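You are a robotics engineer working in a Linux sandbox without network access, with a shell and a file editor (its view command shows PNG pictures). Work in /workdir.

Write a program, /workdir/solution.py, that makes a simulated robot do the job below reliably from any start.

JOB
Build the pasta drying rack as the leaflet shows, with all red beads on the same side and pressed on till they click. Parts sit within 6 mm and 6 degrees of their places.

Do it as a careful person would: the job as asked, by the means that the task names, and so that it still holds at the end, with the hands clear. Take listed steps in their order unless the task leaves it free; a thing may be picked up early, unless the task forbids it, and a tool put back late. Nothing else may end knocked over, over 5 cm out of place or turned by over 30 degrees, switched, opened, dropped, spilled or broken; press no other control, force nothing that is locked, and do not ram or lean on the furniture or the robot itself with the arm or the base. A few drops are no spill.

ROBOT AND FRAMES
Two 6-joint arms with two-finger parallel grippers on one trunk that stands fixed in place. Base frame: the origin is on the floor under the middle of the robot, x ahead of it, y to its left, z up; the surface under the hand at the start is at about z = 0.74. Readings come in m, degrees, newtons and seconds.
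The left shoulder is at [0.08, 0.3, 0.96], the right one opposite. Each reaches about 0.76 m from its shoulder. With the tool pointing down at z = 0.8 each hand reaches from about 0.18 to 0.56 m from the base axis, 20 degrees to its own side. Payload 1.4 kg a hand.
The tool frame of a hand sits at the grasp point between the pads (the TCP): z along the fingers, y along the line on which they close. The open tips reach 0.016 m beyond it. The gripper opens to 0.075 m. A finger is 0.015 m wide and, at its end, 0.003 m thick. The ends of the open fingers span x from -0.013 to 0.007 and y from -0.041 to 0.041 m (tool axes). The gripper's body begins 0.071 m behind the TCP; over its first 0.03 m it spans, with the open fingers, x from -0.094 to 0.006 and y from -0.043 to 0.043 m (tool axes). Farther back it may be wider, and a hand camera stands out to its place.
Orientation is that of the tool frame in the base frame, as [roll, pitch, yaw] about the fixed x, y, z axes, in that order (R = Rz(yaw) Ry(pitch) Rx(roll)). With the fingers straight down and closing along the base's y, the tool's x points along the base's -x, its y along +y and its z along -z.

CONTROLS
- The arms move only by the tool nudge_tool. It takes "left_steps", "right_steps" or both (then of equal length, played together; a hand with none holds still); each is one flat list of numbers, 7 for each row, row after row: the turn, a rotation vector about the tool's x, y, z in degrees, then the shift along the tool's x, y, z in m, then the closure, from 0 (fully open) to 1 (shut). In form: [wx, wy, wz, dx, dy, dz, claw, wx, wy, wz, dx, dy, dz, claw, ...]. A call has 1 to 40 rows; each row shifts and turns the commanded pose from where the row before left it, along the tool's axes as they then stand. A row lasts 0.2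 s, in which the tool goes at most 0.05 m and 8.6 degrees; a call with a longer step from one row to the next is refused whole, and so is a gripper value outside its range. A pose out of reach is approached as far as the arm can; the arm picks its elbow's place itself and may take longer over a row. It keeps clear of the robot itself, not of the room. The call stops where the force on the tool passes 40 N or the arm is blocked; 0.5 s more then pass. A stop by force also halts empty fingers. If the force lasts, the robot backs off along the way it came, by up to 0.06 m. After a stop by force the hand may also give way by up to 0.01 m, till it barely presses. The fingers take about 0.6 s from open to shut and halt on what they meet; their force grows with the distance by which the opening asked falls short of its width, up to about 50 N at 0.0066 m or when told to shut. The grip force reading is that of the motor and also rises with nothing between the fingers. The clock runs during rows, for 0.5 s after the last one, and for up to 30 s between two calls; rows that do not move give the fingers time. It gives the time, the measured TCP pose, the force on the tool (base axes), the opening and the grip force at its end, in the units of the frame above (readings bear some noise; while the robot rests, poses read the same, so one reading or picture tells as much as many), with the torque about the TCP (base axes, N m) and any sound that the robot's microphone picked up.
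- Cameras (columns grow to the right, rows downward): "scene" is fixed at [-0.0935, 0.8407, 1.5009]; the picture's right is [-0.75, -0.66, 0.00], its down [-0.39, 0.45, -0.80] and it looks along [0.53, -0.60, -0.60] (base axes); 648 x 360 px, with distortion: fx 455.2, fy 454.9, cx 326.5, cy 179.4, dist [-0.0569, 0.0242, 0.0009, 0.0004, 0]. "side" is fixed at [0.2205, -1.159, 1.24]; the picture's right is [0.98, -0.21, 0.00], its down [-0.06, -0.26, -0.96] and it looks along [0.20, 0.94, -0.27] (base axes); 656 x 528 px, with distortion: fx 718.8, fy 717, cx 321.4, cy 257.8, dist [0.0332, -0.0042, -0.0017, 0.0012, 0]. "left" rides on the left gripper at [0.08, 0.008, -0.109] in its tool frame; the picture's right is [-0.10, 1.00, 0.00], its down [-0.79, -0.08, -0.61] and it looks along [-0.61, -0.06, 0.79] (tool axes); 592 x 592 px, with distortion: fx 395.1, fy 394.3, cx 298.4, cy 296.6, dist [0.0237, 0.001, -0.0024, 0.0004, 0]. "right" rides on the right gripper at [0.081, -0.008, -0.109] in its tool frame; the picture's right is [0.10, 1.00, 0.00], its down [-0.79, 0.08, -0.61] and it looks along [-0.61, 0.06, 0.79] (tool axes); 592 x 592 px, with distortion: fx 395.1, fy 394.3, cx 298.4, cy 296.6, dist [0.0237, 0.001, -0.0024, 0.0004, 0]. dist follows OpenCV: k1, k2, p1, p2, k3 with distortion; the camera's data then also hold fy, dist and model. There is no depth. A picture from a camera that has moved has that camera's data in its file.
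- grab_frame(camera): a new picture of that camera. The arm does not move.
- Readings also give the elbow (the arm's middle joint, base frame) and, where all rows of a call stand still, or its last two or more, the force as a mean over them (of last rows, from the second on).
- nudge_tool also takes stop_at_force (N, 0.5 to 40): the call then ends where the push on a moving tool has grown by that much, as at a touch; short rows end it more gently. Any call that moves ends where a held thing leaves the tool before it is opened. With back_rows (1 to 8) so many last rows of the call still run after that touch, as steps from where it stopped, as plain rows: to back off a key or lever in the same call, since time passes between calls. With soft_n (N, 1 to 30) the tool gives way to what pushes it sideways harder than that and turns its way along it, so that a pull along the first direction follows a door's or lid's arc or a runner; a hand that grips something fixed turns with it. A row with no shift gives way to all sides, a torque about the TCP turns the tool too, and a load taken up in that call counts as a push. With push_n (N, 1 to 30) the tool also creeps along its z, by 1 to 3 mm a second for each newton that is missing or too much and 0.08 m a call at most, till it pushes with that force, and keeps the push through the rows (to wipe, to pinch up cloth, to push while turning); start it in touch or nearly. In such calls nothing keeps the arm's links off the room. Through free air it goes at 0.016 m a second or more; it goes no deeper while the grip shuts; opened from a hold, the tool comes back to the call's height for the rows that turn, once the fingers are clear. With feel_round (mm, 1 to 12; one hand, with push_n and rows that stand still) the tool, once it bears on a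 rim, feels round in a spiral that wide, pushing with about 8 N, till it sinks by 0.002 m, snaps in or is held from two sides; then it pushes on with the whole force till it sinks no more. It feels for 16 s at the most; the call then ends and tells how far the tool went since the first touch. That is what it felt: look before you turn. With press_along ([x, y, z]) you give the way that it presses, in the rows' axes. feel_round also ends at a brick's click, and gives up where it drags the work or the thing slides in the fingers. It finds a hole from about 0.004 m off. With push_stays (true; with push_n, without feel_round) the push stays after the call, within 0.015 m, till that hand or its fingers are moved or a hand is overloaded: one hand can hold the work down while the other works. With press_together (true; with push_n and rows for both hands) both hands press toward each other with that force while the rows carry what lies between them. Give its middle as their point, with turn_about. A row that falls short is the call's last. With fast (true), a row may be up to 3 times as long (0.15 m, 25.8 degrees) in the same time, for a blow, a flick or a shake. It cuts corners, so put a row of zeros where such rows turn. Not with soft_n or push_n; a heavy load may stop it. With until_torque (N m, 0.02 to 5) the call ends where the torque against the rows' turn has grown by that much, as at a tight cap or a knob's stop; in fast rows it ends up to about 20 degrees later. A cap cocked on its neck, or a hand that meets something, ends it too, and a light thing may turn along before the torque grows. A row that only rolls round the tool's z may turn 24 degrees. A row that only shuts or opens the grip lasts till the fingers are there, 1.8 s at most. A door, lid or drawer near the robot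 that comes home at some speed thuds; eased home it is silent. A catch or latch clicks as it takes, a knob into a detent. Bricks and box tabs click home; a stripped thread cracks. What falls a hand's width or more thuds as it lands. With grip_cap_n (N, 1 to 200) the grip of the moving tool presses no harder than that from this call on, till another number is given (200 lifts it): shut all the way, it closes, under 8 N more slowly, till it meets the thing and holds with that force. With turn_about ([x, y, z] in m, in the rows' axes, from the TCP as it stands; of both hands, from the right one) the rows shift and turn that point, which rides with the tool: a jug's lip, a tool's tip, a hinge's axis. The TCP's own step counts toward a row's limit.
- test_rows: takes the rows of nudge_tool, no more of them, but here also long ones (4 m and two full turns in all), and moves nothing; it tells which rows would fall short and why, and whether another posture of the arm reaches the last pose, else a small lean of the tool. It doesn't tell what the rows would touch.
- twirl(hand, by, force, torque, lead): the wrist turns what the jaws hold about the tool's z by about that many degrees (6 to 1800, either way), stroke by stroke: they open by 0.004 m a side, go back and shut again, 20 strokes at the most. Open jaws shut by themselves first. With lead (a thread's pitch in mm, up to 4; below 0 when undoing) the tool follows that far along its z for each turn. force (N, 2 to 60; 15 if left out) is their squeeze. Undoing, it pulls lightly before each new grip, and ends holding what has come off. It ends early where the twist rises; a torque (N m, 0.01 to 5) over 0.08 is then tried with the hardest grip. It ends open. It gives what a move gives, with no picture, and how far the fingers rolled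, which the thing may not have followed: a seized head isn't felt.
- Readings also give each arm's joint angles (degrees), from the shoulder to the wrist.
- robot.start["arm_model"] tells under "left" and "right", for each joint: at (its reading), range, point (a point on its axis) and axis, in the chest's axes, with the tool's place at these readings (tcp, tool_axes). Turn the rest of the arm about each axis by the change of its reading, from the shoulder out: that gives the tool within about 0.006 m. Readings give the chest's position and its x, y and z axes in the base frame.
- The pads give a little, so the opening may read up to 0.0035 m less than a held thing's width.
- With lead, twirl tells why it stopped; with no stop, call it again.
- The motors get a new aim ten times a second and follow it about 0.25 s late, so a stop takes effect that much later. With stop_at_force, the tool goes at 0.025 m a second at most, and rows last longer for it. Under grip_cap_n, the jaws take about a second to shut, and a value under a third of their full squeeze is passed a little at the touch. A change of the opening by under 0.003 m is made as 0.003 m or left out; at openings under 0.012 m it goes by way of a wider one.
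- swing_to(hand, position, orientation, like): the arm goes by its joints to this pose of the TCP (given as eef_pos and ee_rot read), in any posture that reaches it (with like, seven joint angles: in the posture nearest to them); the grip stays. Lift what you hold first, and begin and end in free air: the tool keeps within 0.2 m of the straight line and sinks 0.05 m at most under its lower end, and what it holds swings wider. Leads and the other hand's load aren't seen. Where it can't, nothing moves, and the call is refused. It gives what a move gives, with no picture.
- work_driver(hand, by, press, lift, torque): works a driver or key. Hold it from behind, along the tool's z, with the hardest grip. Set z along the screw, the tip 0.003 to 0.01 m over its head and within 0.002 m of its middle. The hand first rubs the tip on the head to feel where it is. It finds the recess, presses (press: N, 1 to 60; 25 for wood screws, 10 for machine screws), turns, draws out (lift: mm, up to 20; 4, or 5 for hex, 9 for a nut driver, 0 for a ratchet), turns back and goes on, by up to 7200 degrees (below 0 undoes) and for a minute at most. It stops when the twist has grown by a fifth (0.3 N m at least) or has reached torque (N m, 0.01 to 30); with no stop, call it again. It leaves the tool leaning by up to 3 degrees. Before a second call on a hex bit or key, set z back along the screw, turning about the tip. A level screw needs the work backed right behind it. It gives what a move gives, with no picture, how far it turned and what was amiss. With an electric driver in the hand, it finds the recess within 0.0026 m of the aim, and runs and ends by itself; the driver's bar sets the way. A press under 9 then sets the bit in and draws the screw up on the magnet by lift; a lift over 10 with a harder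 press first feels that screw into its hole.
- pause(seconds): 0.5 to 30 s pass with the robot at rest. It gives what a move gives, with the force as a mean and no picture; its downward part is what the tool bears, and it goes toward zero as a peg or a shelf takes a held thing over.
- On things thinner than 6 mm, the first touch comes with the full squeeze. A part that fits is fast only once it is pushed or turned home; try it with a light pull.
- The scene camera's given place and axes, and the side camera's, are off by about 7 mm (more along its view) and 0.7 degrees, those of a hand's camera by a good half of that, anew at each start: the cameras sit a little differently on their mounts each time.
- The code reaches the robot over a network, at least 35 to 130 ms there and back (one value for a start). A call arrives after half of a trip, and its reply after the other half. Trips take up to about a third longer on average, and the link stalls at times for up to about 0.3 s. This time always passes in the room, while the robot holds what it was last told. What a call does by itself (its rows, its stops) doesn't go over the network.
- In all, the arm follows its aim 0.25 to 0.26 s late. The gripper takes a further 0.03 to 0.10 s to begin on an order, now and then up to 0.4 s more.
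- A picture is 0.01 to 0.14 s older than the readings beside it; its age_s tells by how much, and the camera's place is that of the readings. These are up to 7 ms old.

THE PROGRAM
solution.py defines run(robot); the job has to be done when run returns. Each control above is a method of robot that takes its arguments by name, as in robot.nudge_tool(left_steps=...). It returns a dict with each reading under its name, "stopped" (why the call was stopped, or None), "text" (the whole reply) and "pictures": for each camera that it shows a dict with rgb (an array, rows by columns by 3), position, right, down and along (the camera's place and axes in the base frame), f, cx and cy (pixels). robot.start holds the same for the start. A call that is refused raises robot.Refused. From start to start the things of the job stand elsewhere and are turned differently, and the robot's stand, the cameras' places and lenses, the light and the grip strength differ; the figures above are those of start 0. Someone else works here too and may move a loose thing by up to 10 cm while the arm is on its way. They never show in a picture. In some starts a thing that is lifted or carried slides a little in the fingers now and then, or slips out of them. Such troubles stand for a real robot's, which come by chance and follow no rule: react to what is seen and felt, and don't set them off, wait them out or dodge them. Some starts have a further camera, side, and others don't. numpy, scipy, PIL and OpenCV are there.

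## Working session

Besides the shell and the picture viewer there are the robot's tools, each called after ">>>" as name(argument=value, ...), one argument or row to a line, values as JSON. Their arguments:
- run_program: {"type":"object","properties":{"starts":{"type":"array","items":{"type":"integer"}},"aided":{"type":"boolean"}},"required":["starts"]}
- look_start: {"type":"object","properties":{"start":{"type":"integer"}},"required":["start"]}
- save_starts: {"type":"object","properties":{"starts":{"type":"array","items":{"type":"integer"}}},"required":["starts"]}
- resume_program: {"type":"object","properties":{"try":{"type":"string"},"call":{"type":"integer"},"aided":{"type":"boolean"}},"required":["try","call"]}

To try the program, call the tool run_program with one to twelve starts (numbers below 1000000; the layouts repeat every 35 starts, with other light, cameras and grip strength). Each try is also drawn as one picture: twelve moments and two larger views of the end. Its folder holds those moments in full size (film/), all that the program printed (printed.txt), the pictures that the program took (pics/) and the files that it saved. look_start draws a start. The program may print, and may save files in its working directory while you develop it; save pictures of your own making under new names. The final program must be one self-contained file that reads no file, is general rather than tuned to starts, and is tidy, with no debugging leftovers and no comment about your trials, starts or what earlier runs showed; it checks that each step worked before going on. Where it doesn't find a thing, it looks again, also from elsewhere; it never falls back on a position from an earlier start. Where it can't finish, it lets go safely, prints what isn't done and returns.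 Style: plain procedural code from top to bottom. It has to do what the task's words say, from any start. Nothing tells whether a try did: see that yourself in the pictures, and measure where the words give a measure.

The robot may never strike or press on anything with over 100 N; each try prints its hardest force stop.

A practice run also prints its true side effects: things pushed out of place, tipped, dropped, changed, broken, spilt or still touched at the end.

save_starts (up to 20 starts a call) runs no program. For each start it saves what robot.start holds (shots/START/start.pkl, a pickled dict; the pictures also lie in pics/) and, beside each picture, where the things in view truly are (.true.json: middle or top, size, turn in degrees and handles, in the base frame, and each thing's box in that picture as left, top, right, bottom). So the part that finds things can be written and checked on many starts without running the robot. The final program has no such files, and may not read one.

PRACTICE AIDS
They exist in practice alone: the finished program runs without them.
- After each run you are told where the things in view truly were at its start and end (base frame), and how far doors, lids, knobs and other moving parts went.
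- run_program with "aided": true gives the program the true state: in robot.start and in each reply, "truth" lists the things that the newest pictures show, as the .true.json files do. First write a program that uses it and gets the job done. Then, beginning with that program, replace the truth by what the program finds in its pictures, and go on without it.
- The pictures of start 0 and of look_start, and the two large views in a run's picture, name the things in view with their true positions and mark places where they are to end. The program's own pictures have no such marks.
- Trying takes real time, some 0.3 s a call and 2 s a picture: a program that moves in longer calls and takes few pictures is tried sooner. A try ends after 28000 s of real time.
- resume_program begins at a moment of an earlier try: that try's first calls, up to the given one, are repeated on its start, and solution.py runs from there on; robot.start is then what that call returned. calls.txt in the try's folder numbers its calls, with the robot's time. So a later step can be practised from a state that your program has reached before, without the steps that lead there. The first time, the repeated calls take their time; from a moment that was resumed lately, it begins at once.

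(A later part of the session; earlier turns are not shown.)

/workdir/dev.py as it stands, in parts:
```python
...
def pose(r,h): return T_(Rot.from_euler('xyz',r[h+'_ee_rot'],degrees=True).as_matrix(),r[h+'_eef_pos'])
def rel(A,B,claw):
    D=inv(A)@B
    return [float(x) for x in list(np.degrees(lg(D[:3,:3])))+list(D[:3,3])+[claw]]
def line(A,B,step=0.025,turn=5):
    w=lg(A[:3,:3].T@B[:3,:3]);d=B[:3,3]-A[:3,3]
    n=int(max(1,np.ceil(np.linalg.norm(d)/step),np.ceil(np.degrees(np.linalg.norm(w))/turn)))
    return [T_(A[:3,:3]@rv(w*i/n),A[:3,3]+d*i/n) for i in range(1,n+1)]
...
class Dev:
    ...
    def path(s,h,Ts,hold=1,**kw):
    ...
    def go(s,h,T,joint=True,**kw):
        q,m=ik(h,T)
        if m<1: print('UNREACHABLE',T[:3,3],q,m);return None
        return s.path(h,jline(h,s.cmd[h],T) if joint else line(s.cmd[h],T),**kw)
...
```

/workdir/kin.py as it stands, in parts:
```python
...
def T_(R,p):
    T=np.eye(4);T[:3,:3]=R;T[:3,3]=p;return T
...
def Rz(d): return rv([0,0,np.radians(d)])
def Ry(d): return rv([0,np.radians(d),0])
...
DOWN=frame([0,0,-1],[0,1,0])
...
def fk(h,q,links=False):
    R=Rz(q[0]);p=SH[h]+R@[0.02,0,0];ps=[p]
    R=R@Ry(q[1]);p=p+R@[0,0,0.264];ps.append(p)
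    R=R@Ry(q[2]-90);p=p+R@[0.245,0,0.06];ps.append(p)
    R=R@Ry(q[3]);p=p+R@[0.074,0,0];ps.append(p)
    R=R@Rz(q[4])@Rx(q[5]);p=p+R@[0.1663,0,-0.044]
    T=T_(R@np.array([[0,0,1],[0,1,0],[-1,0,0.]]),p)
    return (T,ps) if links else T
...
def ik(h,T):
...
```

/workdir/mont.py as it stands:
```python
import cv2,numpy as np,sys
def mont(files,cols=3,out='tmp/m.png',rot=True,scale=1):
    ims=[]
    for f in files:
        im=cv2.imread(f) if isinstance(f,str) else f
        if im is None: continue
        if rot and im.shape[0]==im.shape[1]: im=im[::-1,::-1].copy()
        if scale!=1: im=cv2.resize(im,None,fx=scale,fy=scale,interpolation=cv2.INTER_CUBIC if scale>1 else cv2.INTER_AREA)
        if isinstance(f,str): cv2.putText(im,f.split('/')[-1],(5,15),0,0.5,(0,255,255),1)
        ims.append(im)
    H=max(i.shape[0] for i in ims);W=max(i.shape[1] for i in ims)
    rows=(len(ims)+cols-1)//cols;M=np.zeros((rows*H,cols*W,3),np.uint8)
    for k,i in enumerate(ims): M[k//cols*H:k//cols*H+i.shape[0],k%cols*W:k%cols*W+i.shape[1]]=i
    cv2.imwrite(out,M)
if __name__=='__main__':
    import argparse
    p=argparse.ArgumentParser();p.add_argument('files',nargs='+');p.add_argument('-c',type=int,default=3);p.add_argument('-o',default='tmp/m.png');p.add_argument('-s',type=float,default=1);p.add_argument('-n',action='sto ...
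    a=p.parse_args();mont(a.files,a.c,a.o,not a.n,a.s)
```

View /workdir/tmp/m.png

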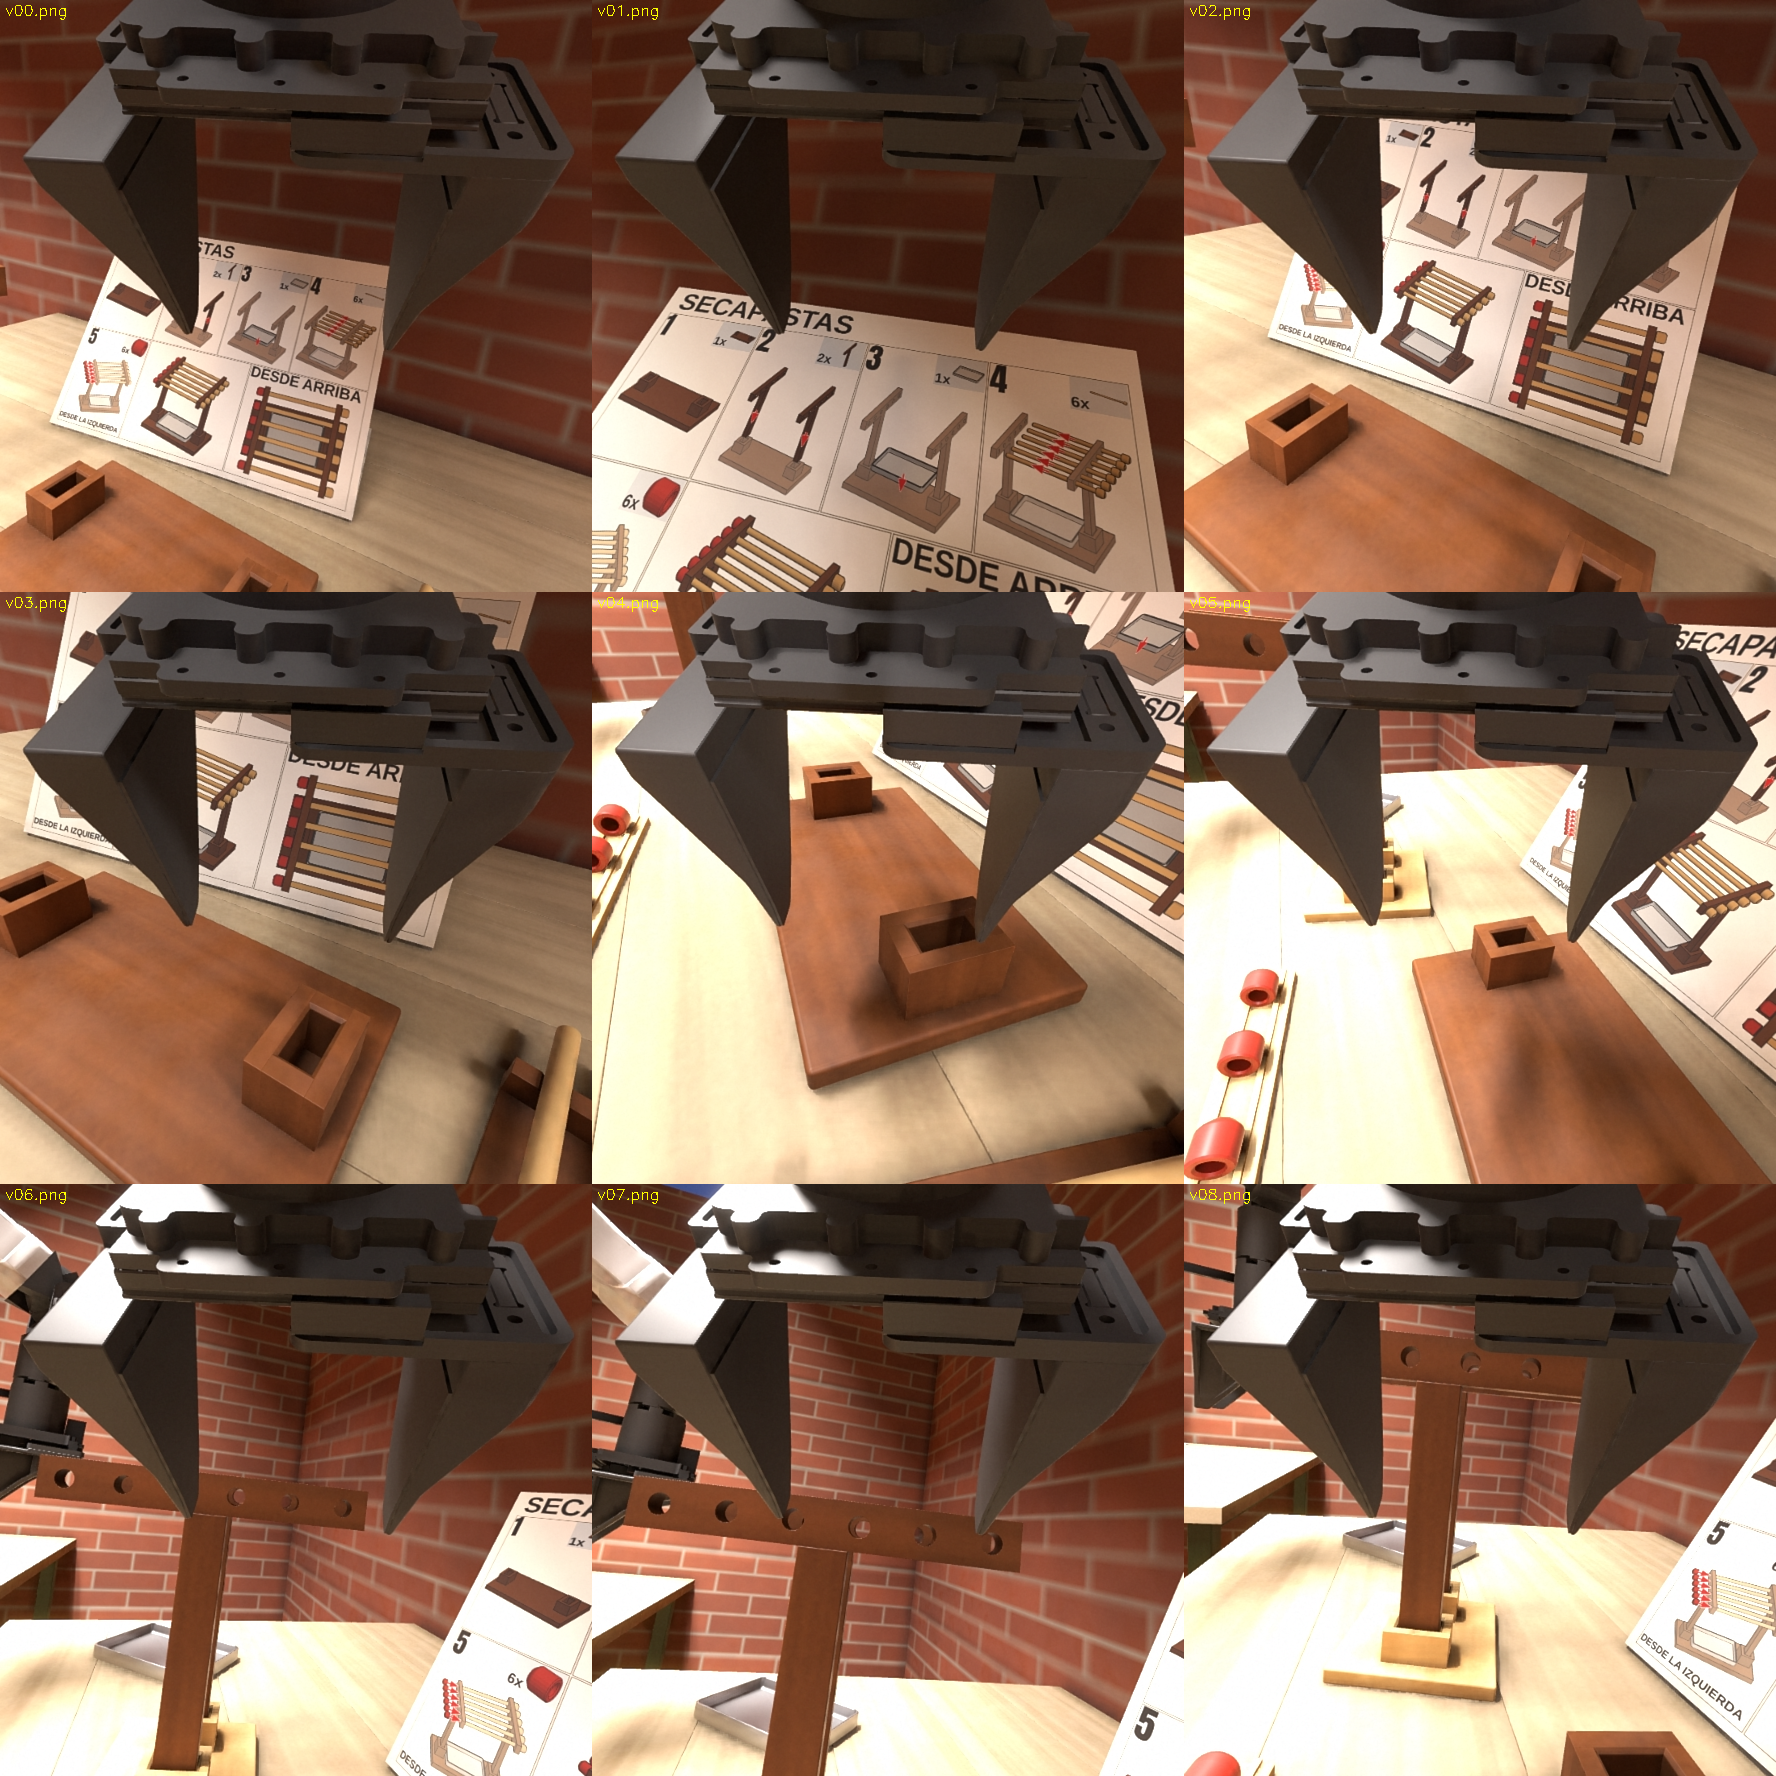

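View /workdir/tmp/m2.png

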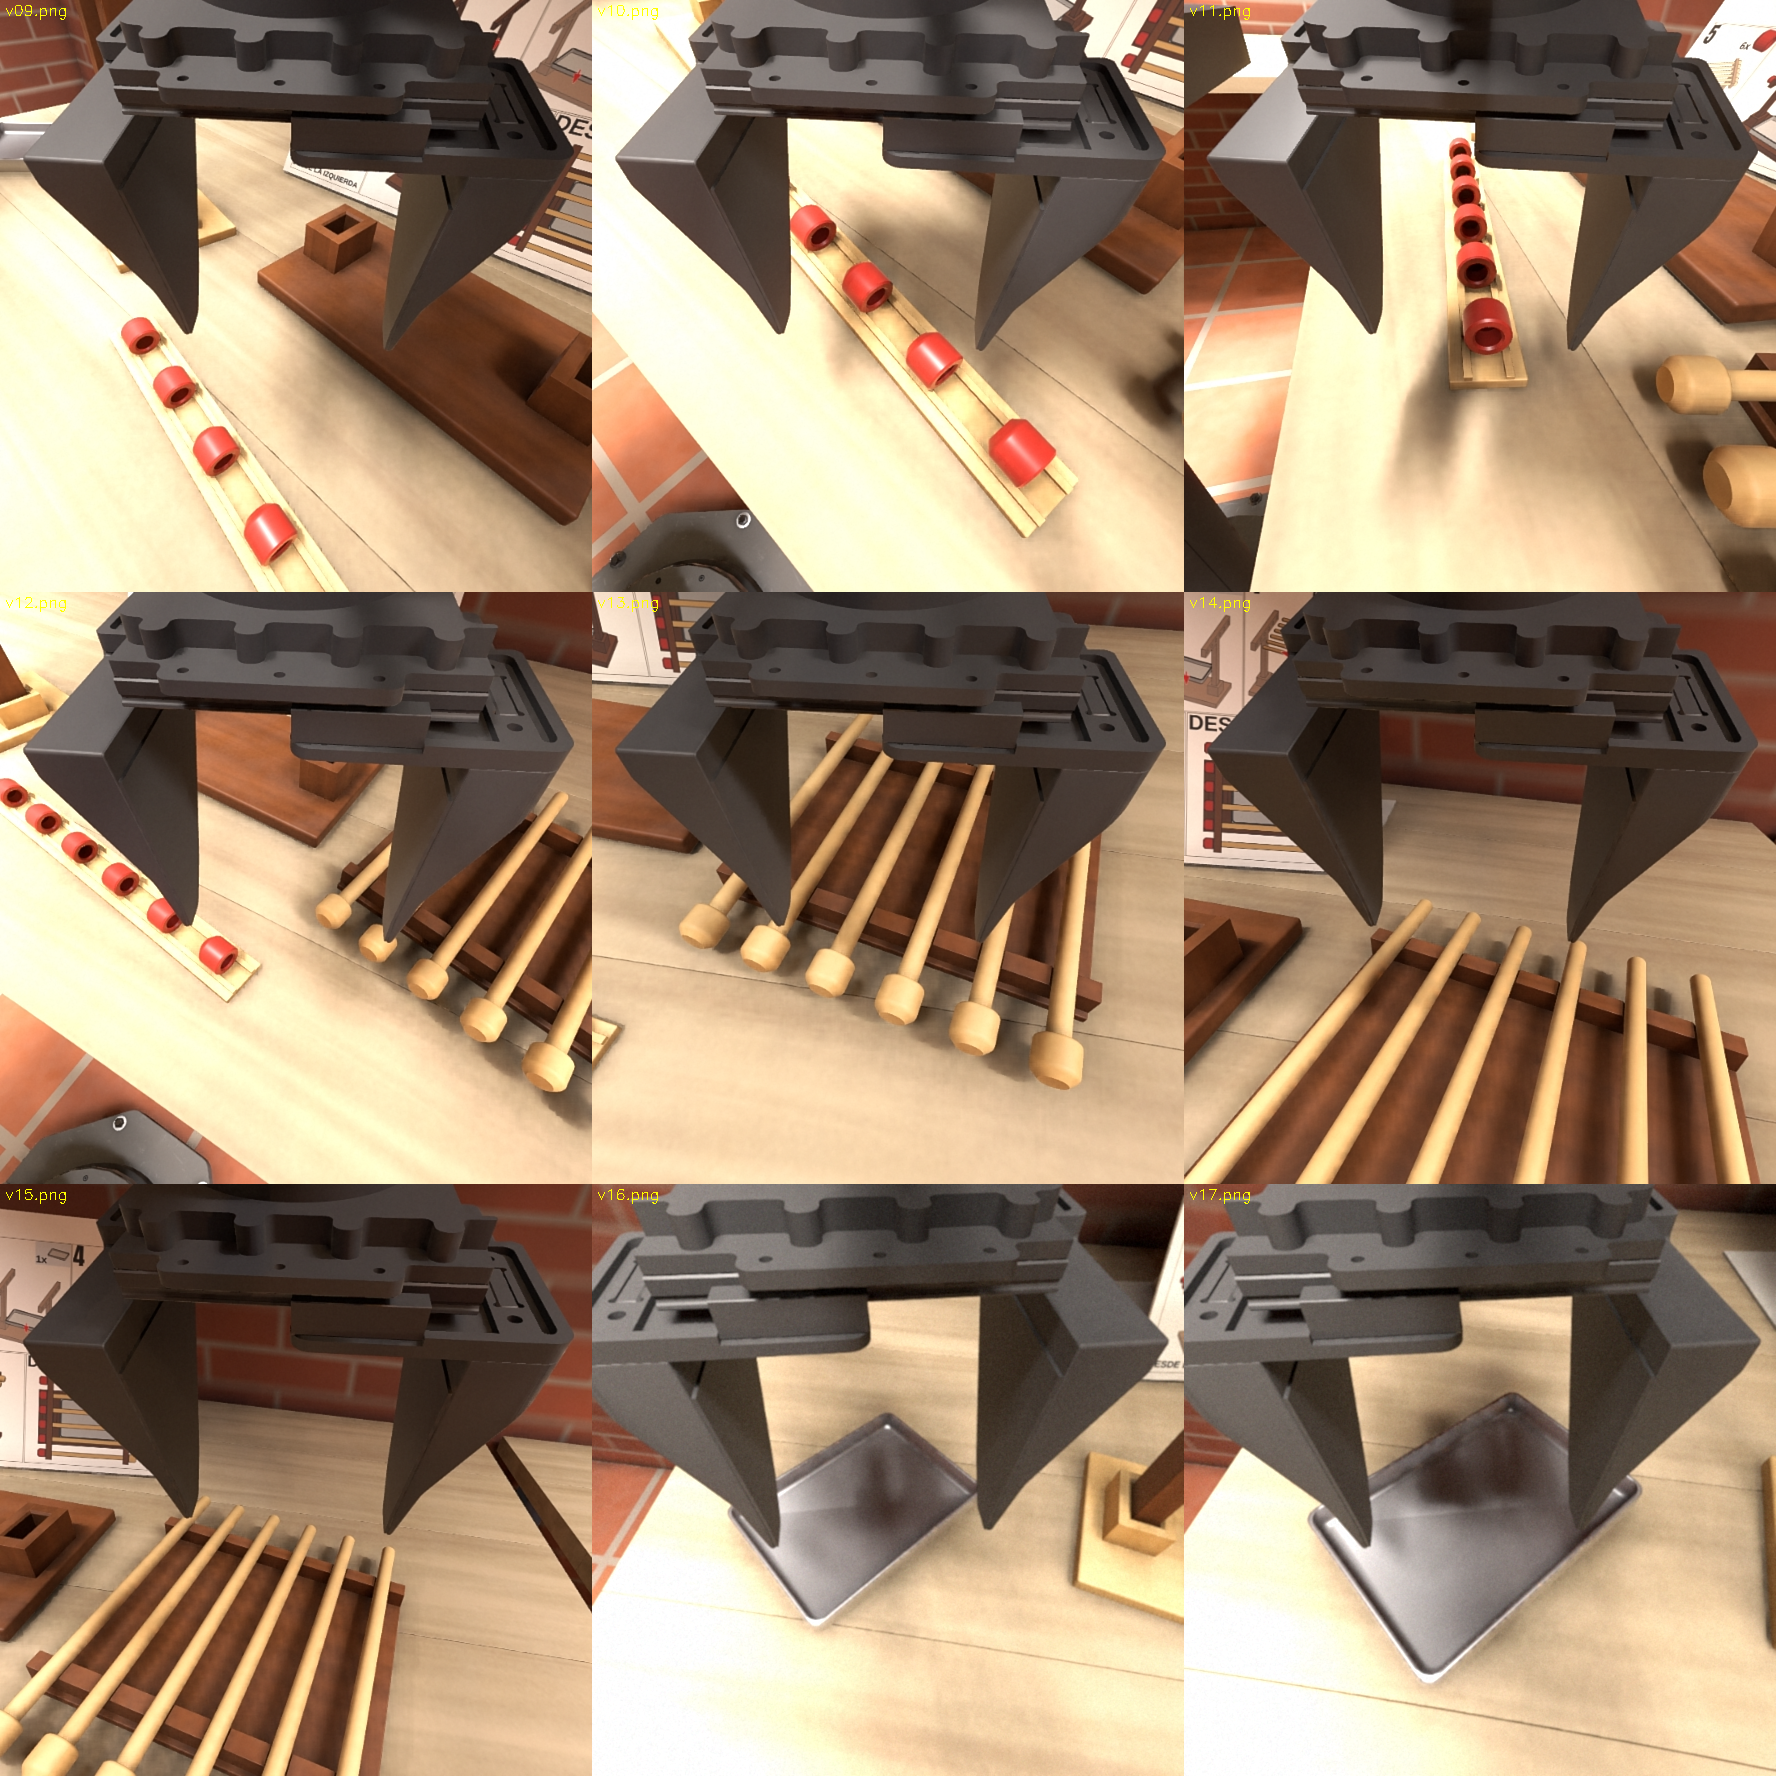

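View /workdir/tmp/m3.png

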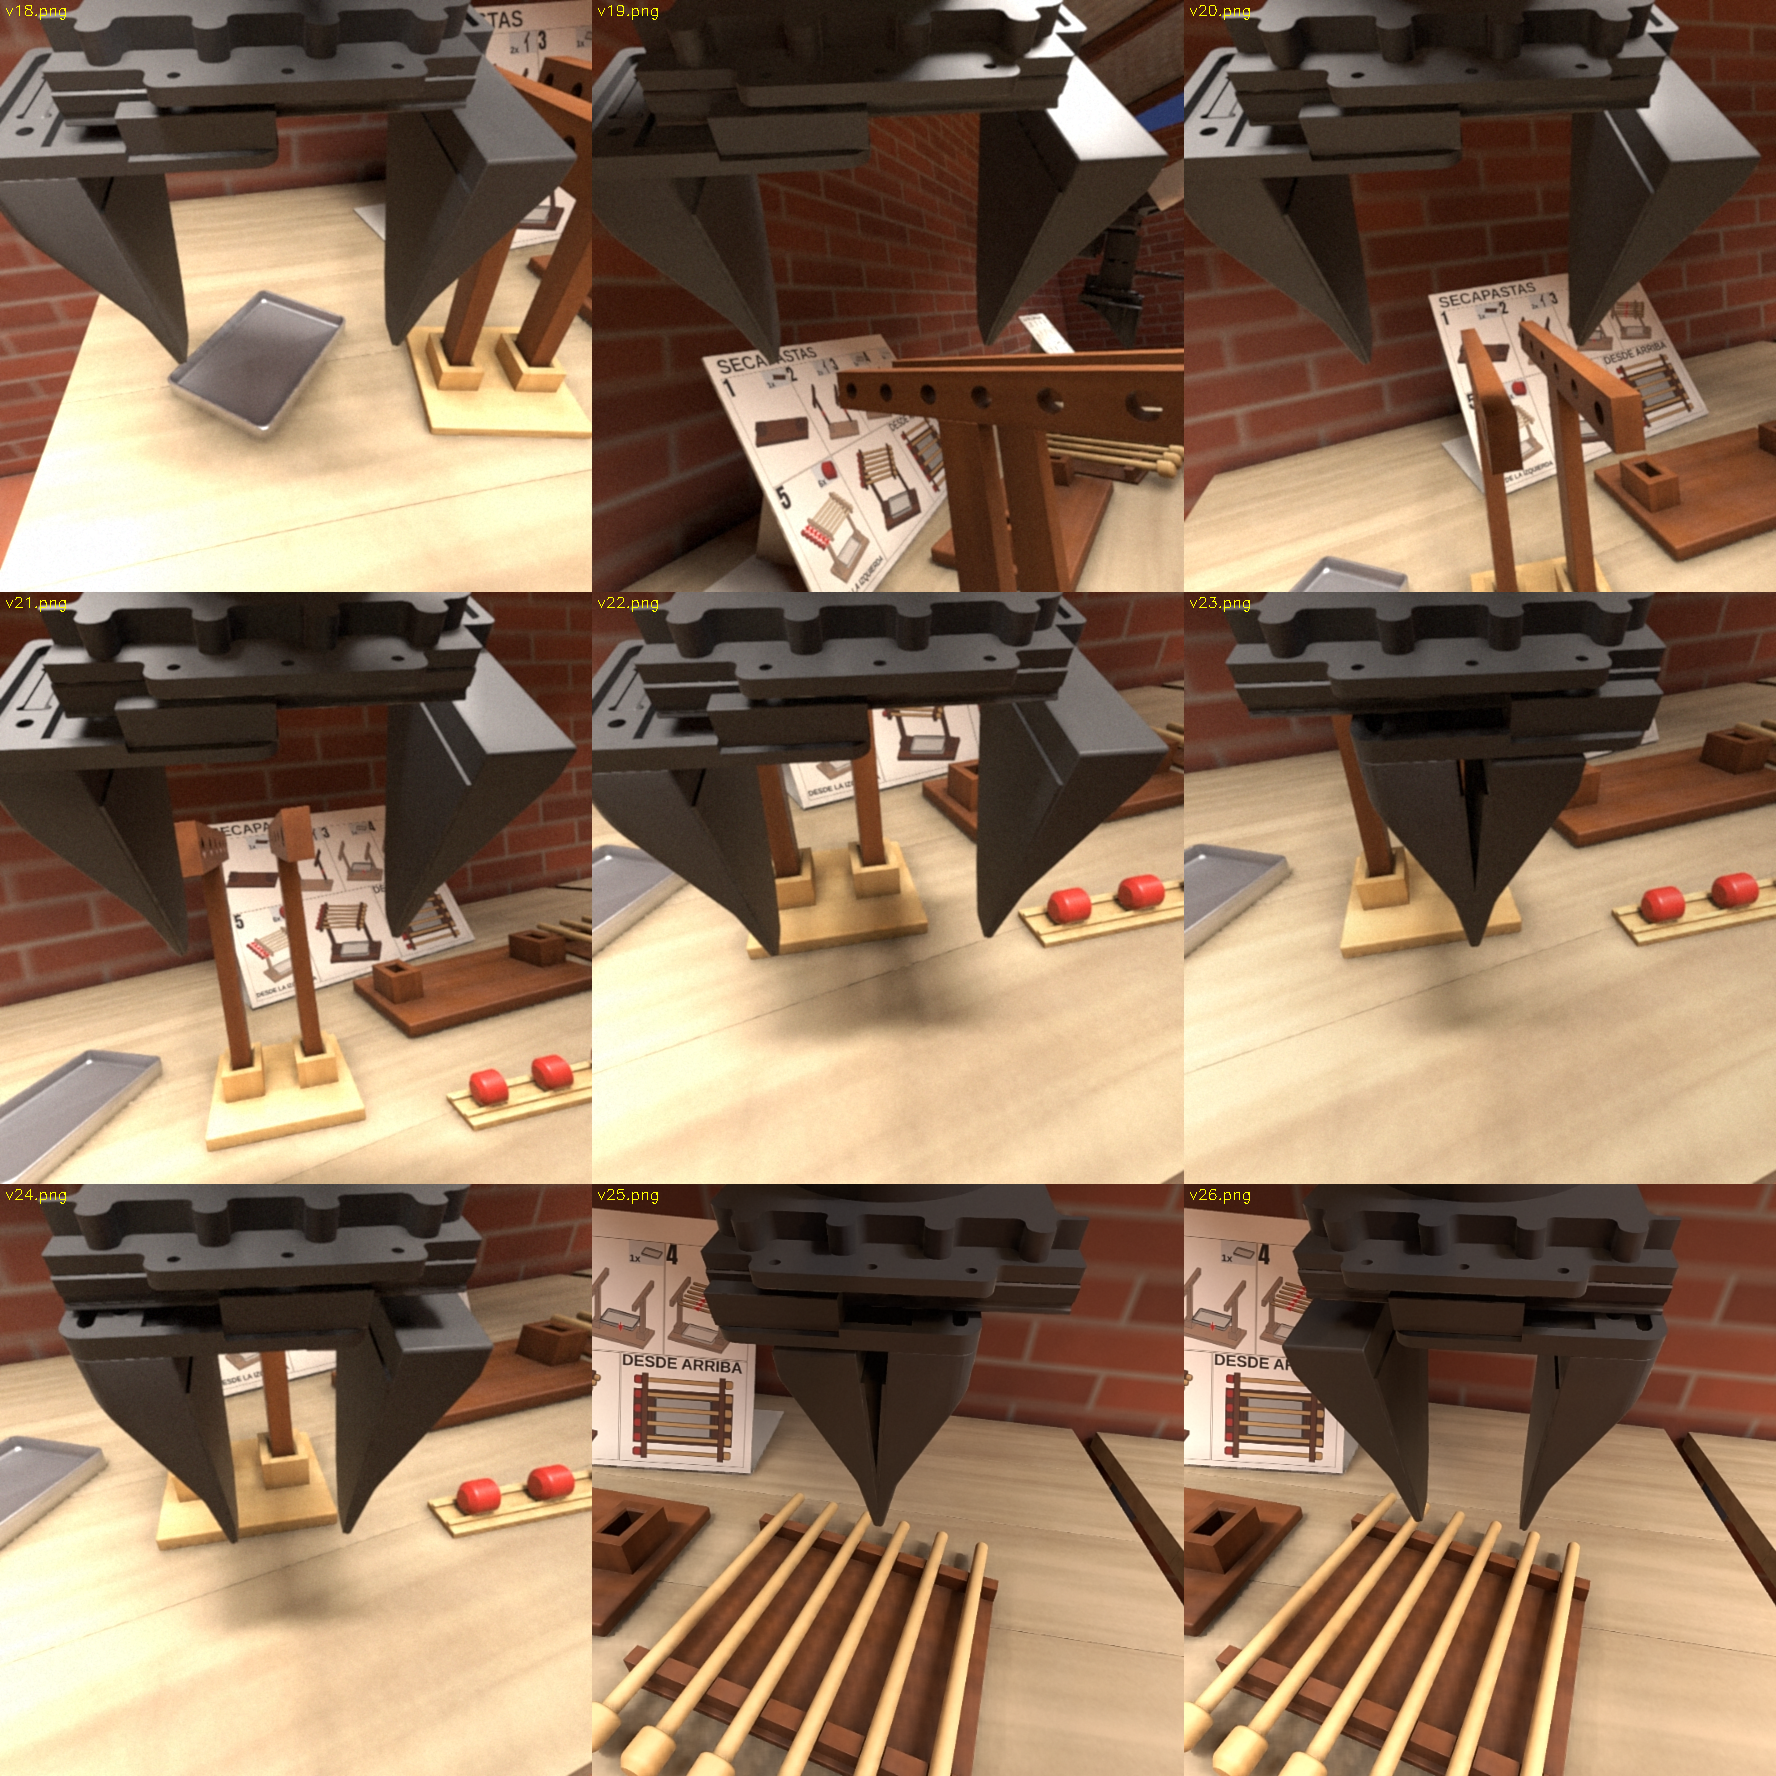

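```bash
cd /workdir; cat > solution.py <<'E'
import sys
sys.path.insert(0,'/workdir')
from dev import *
def run(robot):
    d=Dev(robot)
    h='right'
    T=T_(Rz(60)@Ry(-35)@DOWN,[0.5,-0.3,1.0])
    d.go(h,T_(Ry(-20)@DOWN,[0.40,-0.3,1.0]))
    d.go(h,T)
    q0=ik(h,T)[0];print(q0)
    out=[]
    def step(q,hold=0):
        B=fk(h,q);rows=rel(d.cmd[h],B,0)+[0,0,0,0,0,0,0]*hold
        r=robot.nudge_tool(right_steps=rows);d.cmd[h]=B
        qm=ik(h,pose(r,h))[0]
        out.append((q.copy(),qm,r));print((q-q0).round(2),(qm-q0).round(2),r[h+'_ft_force'],r[h+'_ft_torque'],r['time'])
    for k in range(3): step(q0)
    for j in range(6):
        print('joint',j)
        for a in [0.5,1,1.5,2,2.5,3,3,3,2.5,2,1.5,1,0.5,0,-0.5,-1,-1.5,-1.75,-2,-2.1,-2.2,-2.3,0,0]:
            q=q0.copy();q[j]+=a;step(q)
    r=robot.pause(seconds=10);print(ik(h,pose(r,h))[0]-q0);print(r['text'])
    pickle.dump(out,open('log.pkl','wb'))
E
```

```text
(no output)
```

>>> run_program(
  starts=[2],
)

```text
start 2: the program ran to its end; ended at 147 s after 150 calls; force stops 0; side effects: none; picture: runs/006_start2/film.png
truly, at the start (base frame, m): pasta rack foot middle [0.584, 0.116, 0.766], turned -105.0 degrees; flour tray middle [0.559, 0.541, 0.749], turned 29.0 degrees; rack upright middle [0.55, 0.377, 0.867], turned -90.0 degrees; rack upright middle [0.55, 0.313, 0.867], turned -90.0 degrees; drying rod middle [0.497, -0.147, 0.763], turned -73.0 degrees; drying rod middle [0.508, -0.186, 0.763], turned -73.0 degrees; drying rod middle [0.52, -0.224, 0.763], turned -73.0 degrees; drying rod middle [0.531, -0.262, 0.763], turned -73.0 degrees; drying rod middle [0.543, -0.301, 0.763], turned -73.0 degrees; drying rod middle [0.555, -0.339, 0.763], turned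 -73.0 degrees; end bead middle [0.39, 0.213, 0.757], turned 176.0 degrees; end bead middle [0.387, 0.159, 0.757], turned 176.0 degrees; end bead middle [0.384, 0.105, 0.757], turned 176.0 degrees; end bead middle [0.381, 0.052, 0.757], turned 176.0 degrees; end bead middle [0.377, -0.002, 0.757], turned 176.0 degrees; end bead middle [0.375, -0.056, 0.757], turned -3.0 degrees
truly, at the end (base frame, m): pasta rack foot middle [0.584, 0.116, 0.766], turned -105.0 degrees; flour tray middle [0.559, 0.541, 0.749], turned 29.0 degrees; rack upright middle [0.55, 0.377, 0.867], turned -90.0 degrees; rack upright middle [0.55, 0.313, 0.867], turned -90.0 degrees; drying rod middle [0.497, -0.147, 0.763], turned -73.0 degrees; drying rod middle [0.508, -0.186, 0.763], turned -73.0 degrees; drying rod middle [0.52, -0.224, 0.763], turned -73.0 degrees; drying rod middle [0.531, -0.262, 0.763], turned -73.0 degrees; drying rod middle [0.543, -0.301, 0.763], turned -73.0 degrees; drying rod middle [0.555, -0.339, 0.763], turned -73.0 degrees; end bead middle [0.39, 0.213, 0.757], turned 176.0 degrees; end bead middle [0.387, 0.159, 0.757], turned 176.0 degrees; end bead middle [0.384, 0.105, 0.757], turned 176.0 degrees; end bead middle [0.381, 0.052, 0.757], turned 176.0 degrees; end bead middle [0.377, -0.002, 0.757], turned 176.0 degrees; end bead middle [0.375, -0.056, 0.757], turned -3.0 degrees
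9] [0.1, -0.3, 0.8] [-0.03, -0.05, -0.02] 122.8
[0. 0. 0. 0. 0. 2.] [ 0.01  0.04 -0.08 -0.06 -0.7   2.37] [-2.2, -0.2, -0.5] [-0.07, -0.02, -0.02] 123.7
[0.  0.  0.  0.  0.  1.5] [ 0.03  0.04 -0.1  -0.05 -0.7   2.38] [0.6, 1.5, -0.4] [0.02, -0.02, -0.03] 124.6
[0. 0. 0. 0. 0. 1.] [ 0.04  0.02 -0.07 -0.09 -0.72  2.16] [-1.0, 1.3, -1.4] [0.0, -0.01, -0.03] 125.5
[0.  0.  0.  0.  0.  0.5] [ 0.03  0.07 -0.21  0.01 -0.73  1.58] [2.0, -0.2, 0.7] [-0.01, 0.04, -0.04] 126.3
[0. 0. 0. 0. 0. 0.] [-0.05  0.07 -0.19 -0.01 -0.74  0.86] [1.4, 0.1, 0.3] [-0.02, 0.03, -0.04] 127.4
[ 0.   0.   0.   0.   0.  -0.5] [-0.03  0.09 -0.2   0.   -0.72  0.36] [-2.1, 1.5, -0.2] [-0.01, 0.02, -0.06] 128.2
[ 0.  0.  0.  0.  0. -1.] [-0.01  0.09 -0.2   0.03 -0.71 -0.13] [-1.0, 1.3, -1.3] [-0.01, 0.01, -0.03] 129.1
[ 0.   0.   0.   0.   0.  -1.5] [-0.02  0.15 -0.29  0.11 -0.68 -0.66] [-1.9, 0.8, -0.4] [-0.03, 0.0, -0.05] 130.0
[ 0.    0.    0.    0.    0.   -1.75] [-0.11  0.04 -0.11 -0.03 -0.7  -1.1 ] [-1.6, -0.4, -0.3] [-0.03, 0.0, -0.05] 130.9
[ 0.  0.  0.  0.  0. -2.] [-0.06  0.1  -0.21  0.04 -0.68 -1.34] [-1.4, 0.1, -1.6] [-0.01, 0.0, -0.04] 131.7
[ 0.   0.   0.   0.   0.  -2.1] [-0.05  0.06 -0.14 -0.03 -0.7  -1.39] [-1.9, 1.2, -1.0] [-0.02, 0.02, -0.01] 132.6
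[ 0.   0.   0.   0.   0.  -2.2] [-0.05  0.06 -0.17 -0.01 -0.7  -1.39] [-1.0, 0.6, -0.9] [-0.03, 0.03, -0.06] 133.4
[ 0.   0.   0.   0.   0.  -2.3] [-0.04  0.1  -0.24  0.07 -0.68 -1.49] [-1.3, 1.9, -1.2] [0.01, -0.01, -0.02] 134.3
[0. 0. 0. 0. 0. 0.] [-0.    0.18 -0.38  0.16 -0.69 -0.64] [0.9, -0.1, 0.2] [-0.03, -0.02, 0.03] 135.4
[0. 0. 0. 0. 0. 0.] [ 0.03  0.11 -0.25  0.02 -0.72 -0.49] [0.5, 0.3, 0.6] [-0.05, -0.03, 0.06] 136.2
[ 0.0212  0.0352 -0.1315 -0.0714 -0.6295 -0.4734]
time: 146.9
left_eef_pos: [0.3046, 0.3042, 0.8818]
left_ee_rot: [179.2, 0.1, 179.5]
left_ft_force: [-0.6, 0.0, -0.2]
left_mean force: [-0.01, -0.03, -0.05]
left_ft_torque: [0.01, 0.0, -0.03]
left_width: 0.0749
left_grasp_force: 0.0
left_joint angles: [-0.3, 7.9, 0.0, 119.0, 53.0, 90.8, -0.8]
left_elbow: [0.1161, 0.3001, 1.2209]
right_eef_pos: [0.501, -0.3019, 0.9999]
right_ee_rot: [-179.2, 34.5, -119.3]
right_ft_force: [-0.3, 0.4, -0.3]
right_mean force: [0.1, -0.08, -0.06]
right_ft_torque: [-0.05, -0.03, 0.06]
right_width: 0.0749
right_grasp_force: 0.0
right_joint angles: [-7.1, 28.4, 0.0, 66.0, 70.3, 58.8, -63.2]
right_elbow: [0.204, -0.3179, 1.192]
chest position: [0.0001, 0.0001, 0.96]
chest axes: [[1.0, 0.0, 0.0], [0.0, 1.0, 0.0], [0.0, 0.0, 1.0]]
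```

```bash
cd /workdir; python3 -c "
import pickle
from kin import *
o=pickle.load(open('runs/006_start2/log.pkl','rb'))
q0=o[0][0];print(q0)
for k in range(3): print((o[k][1]-q0).round(2))
for j in range(6):
    s=o[3+24*j:3+24*j+24]
    print('joint',j)
    print(' '.join('%5.2f'%(a[0][j]-q0[j]) for a in s))
    print(' '.join('%5.2f'%(a[1][j]-q0[j]) for a in s))
    print(' '.join('%5.2f'%(np.linalg.norm(a[2]['right_ft_force'])) for a in s))
    print(' '.join('%5.1f'%(b[2]['time']-a[2]['time']) for a,b in zip(s,s[1:])))
"
```

```text
[ -7.139   28.2921  66.2513  70.2388  31.9056 -62.7653]
[ 0.39 -1.21  1.19 -0.86 -1.07  0.7 ]
[ 0.38 -1.2   1.15 -0.83 -1.07  0.68]
[ 0.37 -1.17  1.1  -0.8  -1.07  0.67]
joint 0
 0.50  1.00  1.50  2.00  2.50  3.00  3.00  3.00  2.50  2.00  1.50  1.00  0.50  0.00 -0.50 -1.00 -1.50 -1.75 -2.00 -2.10 -2.20 -2.30  0.00  0.00
 0.52  0.77  1.08  1.47  1.95  2.44  2.50  2.51  2.39  2.22  2.02  1.48  0.88  0.39 -0.12 -0.66 -1.16 -1.27 -1.58 -1.64 -1.72 -1.85 -0.30 -0.10
 5.93  6.32  5.72  2.91  1.69  1.10  2.36  0.93  3.09  4.40  0.88  1.26  1.39  1.39  0.81  1.12  0.62  0.73  1.27  0.37  0.90  2.12  1.61  2.78
  0.9   0.9   0.8   0.9   0.9   0.8   0.9   0.8   0.9   0.9   0.9   0.9   0.9   0.8   0.9   0.8   0.9   0.9   0.9   0.8   0.9   0.9   0.9
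joint 1
 0.50  1.00  1.50  2.00  2.50  3.00  3.00  3.00  2.50  2.00  1.50  1.00  0.50  0.00 -0.50 -1.00 -1.50 -1.75 -2.00 -2.10 -2.20 -2.30  0.00  0.00
-0.72 -0.57 -0.07  0.15  1.29  1.55  1.62  1.67  1.72  1.69  1.64  1.57  1.62  1.50  1.59  1.31  1.00  0.12  0.06  0.11  0.03 -0.04  0.04  0.04
 2.01  2.41  2.13  1.06  3.77  3.61  2.38  3.23  0.41  3.36  3.04  1.24  2.82  2.09  2.95  1.68  1.84  4.35  2.35  2.39  2.48  2.20  1.37  1.58
  0.9   0.9   0.8   0.9   0.9   0.8   0.9   0.9   0.9   0.8   0.9   0.9   0.9   0.8   0.8   1.0   0.9   0.8   0.9   0.9   0.9   0.8   0.8
joint 2
 0.50  1.00  1.50  2.00  2.50  3.00  3.00  3.00  2.50  2.00  1.50  1.00  0.50  0.00 -0.50 -1.00 -1.50 -1.75 -2.00 -2.10 -2.20 -2.30  0.00  0.00
 0.06  0.18  0.29  0.52  1.33  2.42  2.49  2.55  2.54  2.42  2.00  1.35  1.03  0.94  0.30 -0.44 -0.93 -0.91 -1.61 -1.74 -1.98 -2.08 -1.07 -1.19
 1.47  0.47  1.39  2.82  1.00  2.92  3.84  3.45  0.98  0.57  3.36  2.63  4.55  3.06  3.29  4.41  4.62  3.22  5.06  5.89  4.57  6.00  3.04  3.50
  0.9   1.0   0.9   0.8   0.9   0.9   0.9   0.8   0.9   1.1   1.0   1.0   0.8   0.9   0.9   0.9   0.9   1.1   0.8   0.9   0.8   0.9   0.9
joint 3
 0.50  1.00  1.50  2.00  2.50  3.00  3.00  3.00  2.50  2.00  1.50  1.00  0.50  0.00 -0.50 -1.00 -1.50 -1.75 -2.00 -2.10 -2.20 -2.30  0.00  0.00
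 0.10  0.17  0.93  1.34  1.84  2.05  2.33  2.33  2.60  2.60  2.12  2.01  2.00  1.16  0.70  0.35 -0.02 -0.67 -0.90 -0.95 -1.02 -1.02 -0.88 -0.92
 3.12  2.73  1.32  0.44  3.21  1.77  0.79  1.93  4.22  1.18  3.25  3.06  2.49  1.22  0.78  1.06  2.68  0.71  1.32  1.10  0.81  1.28  3.69  2.61
  0.8   0.9   0.9   1.1   0.8   0.9   0.9   0.9   1.0   0.9   0.9   0.8   0.8   0.9   0.9   0.9   0.8   0.9   0.9   0.8   0.9   0.9   0.8
joint 4
 0.50  1.00  1.50  2.00  2.50  3.00  3.00  3.00  2.50  2.00  1.50  1.00  0.50  0.00 -0.50 -1.00 -1.50 -1.75 -2.00 -2.10 -2.20 -2.30  0.00  0.00
-0.41 -0.17  0.19  0.62  1.23  1.76  1.76  1.75  1.85  1.73  1.75  1.77  1.33  0.99  0.43 -0.05 -0.63 -1.06 -1.16 -1.52 -1.51 -1.50 -1.17 -1.05
 1.97  0.62  1.27  1.14  0.51  0.24  2.01  1.45  1.03  1.15  1.08  3.08  1.43  2.44  0.92  2.82  1.00  2.17  3.36  1.00  0.95  1.10  2.34  1.32
  0.9   1.1   0.8   0.9   0.8   0.9   0.9   0.8   0.9   0.9   0.8   0.9   0.8   0.9   1.0   0.9   0.9   0.8   0.9   0.9   0.8   1.0   0.9
joint 5
 0.50  1.00  1.50  2.00  2.50  3.00  3.00  3.00  2.50  2.00  1.50  1.00  0.50  0.00 -0.50 -1.00 -1.50 -1.75 -2.00 -2.10 -2.20 -2.30  0.00  0.00
 0.23  0.44  0.81  1.20  1.96  2.46  2.38  2.50  2.49  2.37  2.38  2.16  1.58  0.86  0.36 -0.13 -0.66 -1.10 -1.34 -1.39 -1.39 -1.49 -0.64 -0.49
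 0.85  1.54  1.30  1.71  3.32  0.86  1.74  1.19  0.86  2.26  1.66  2.16  2.13  1.44  2.59  2.09  2.10  1.68  2.13  2.46  1.47  2.60  0.93  0.84
  0.9   0.9   0.8   0.9   0.8   0.9   0.9   0.8   0.9   0.9   0.9   0.8   1.1   0.8   0.9   0.9   0.9   0.8   0.9   0.8   0.9   1.1   0.8
```

```bash
cd /workdir; cat > zoom.py <<'E'
import cv2,sys,numpy as np
def zoom(f,x0,y0,x1,y1,s=4,rot=False,gain=1,grid=True):
    im=cv2.imread(f) if isinstance(f,str) else f
    if rot: im=im[::-1,::-1]
    c=cv2.resize(im[y0:y1,x0:x1],None,fx=s,fy=s,interpolation=cv2.INTER_CUBIC)
    c=np.clip(c*float(gain),0,255).astype(np.uint8)
    if grid:
      for x in range((x0+19)//20*20,x1,20):
        X=int((x-x0+.5)*s);cv2.line(c,(X,0),(X,8),(0,255,0));cv2.putText(c,str(x),(X-10,20),0,0.35,(0,255,0))
      for y in range((y0+19)//20*20,y1,20):
        Y=int((y-y0+.5)*s);cv2.line(c,(0,Y),(8,Y),(0,255,0));cv2.putText(c,str(y),(10,Y+4),0,0.35,(0,255,0))
    return c
if __name__=='__main__':
    a=sys.argv;cv2.imwrite('tmp/z.png',zoom(a[1],*map(int,a[2:7]),rot=len(a)>7 and a[7]=='r',gain=float(a[8]) if len(a)>8 else 1))
E
python3 -c "
from zoom import *
from mont import mont
r='runs/005_start1/'
mont([zoom(r+'v03.png',225,380,385,560,4,True,1.3),zoom(r+'v07.png',20,280,180,400,4,True,1.5),zoom(r+'v11.png',260,240,350,400,4,True),zoom(r+'v13.png',350,370,510,520,4,True),zoom(r+'v14.png',360,330,540,450,4,True),zoom(r+'v19.png',430,350,590,470,4,True,1.5)],3,rot=False)
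"
```

```text
(no output)
```

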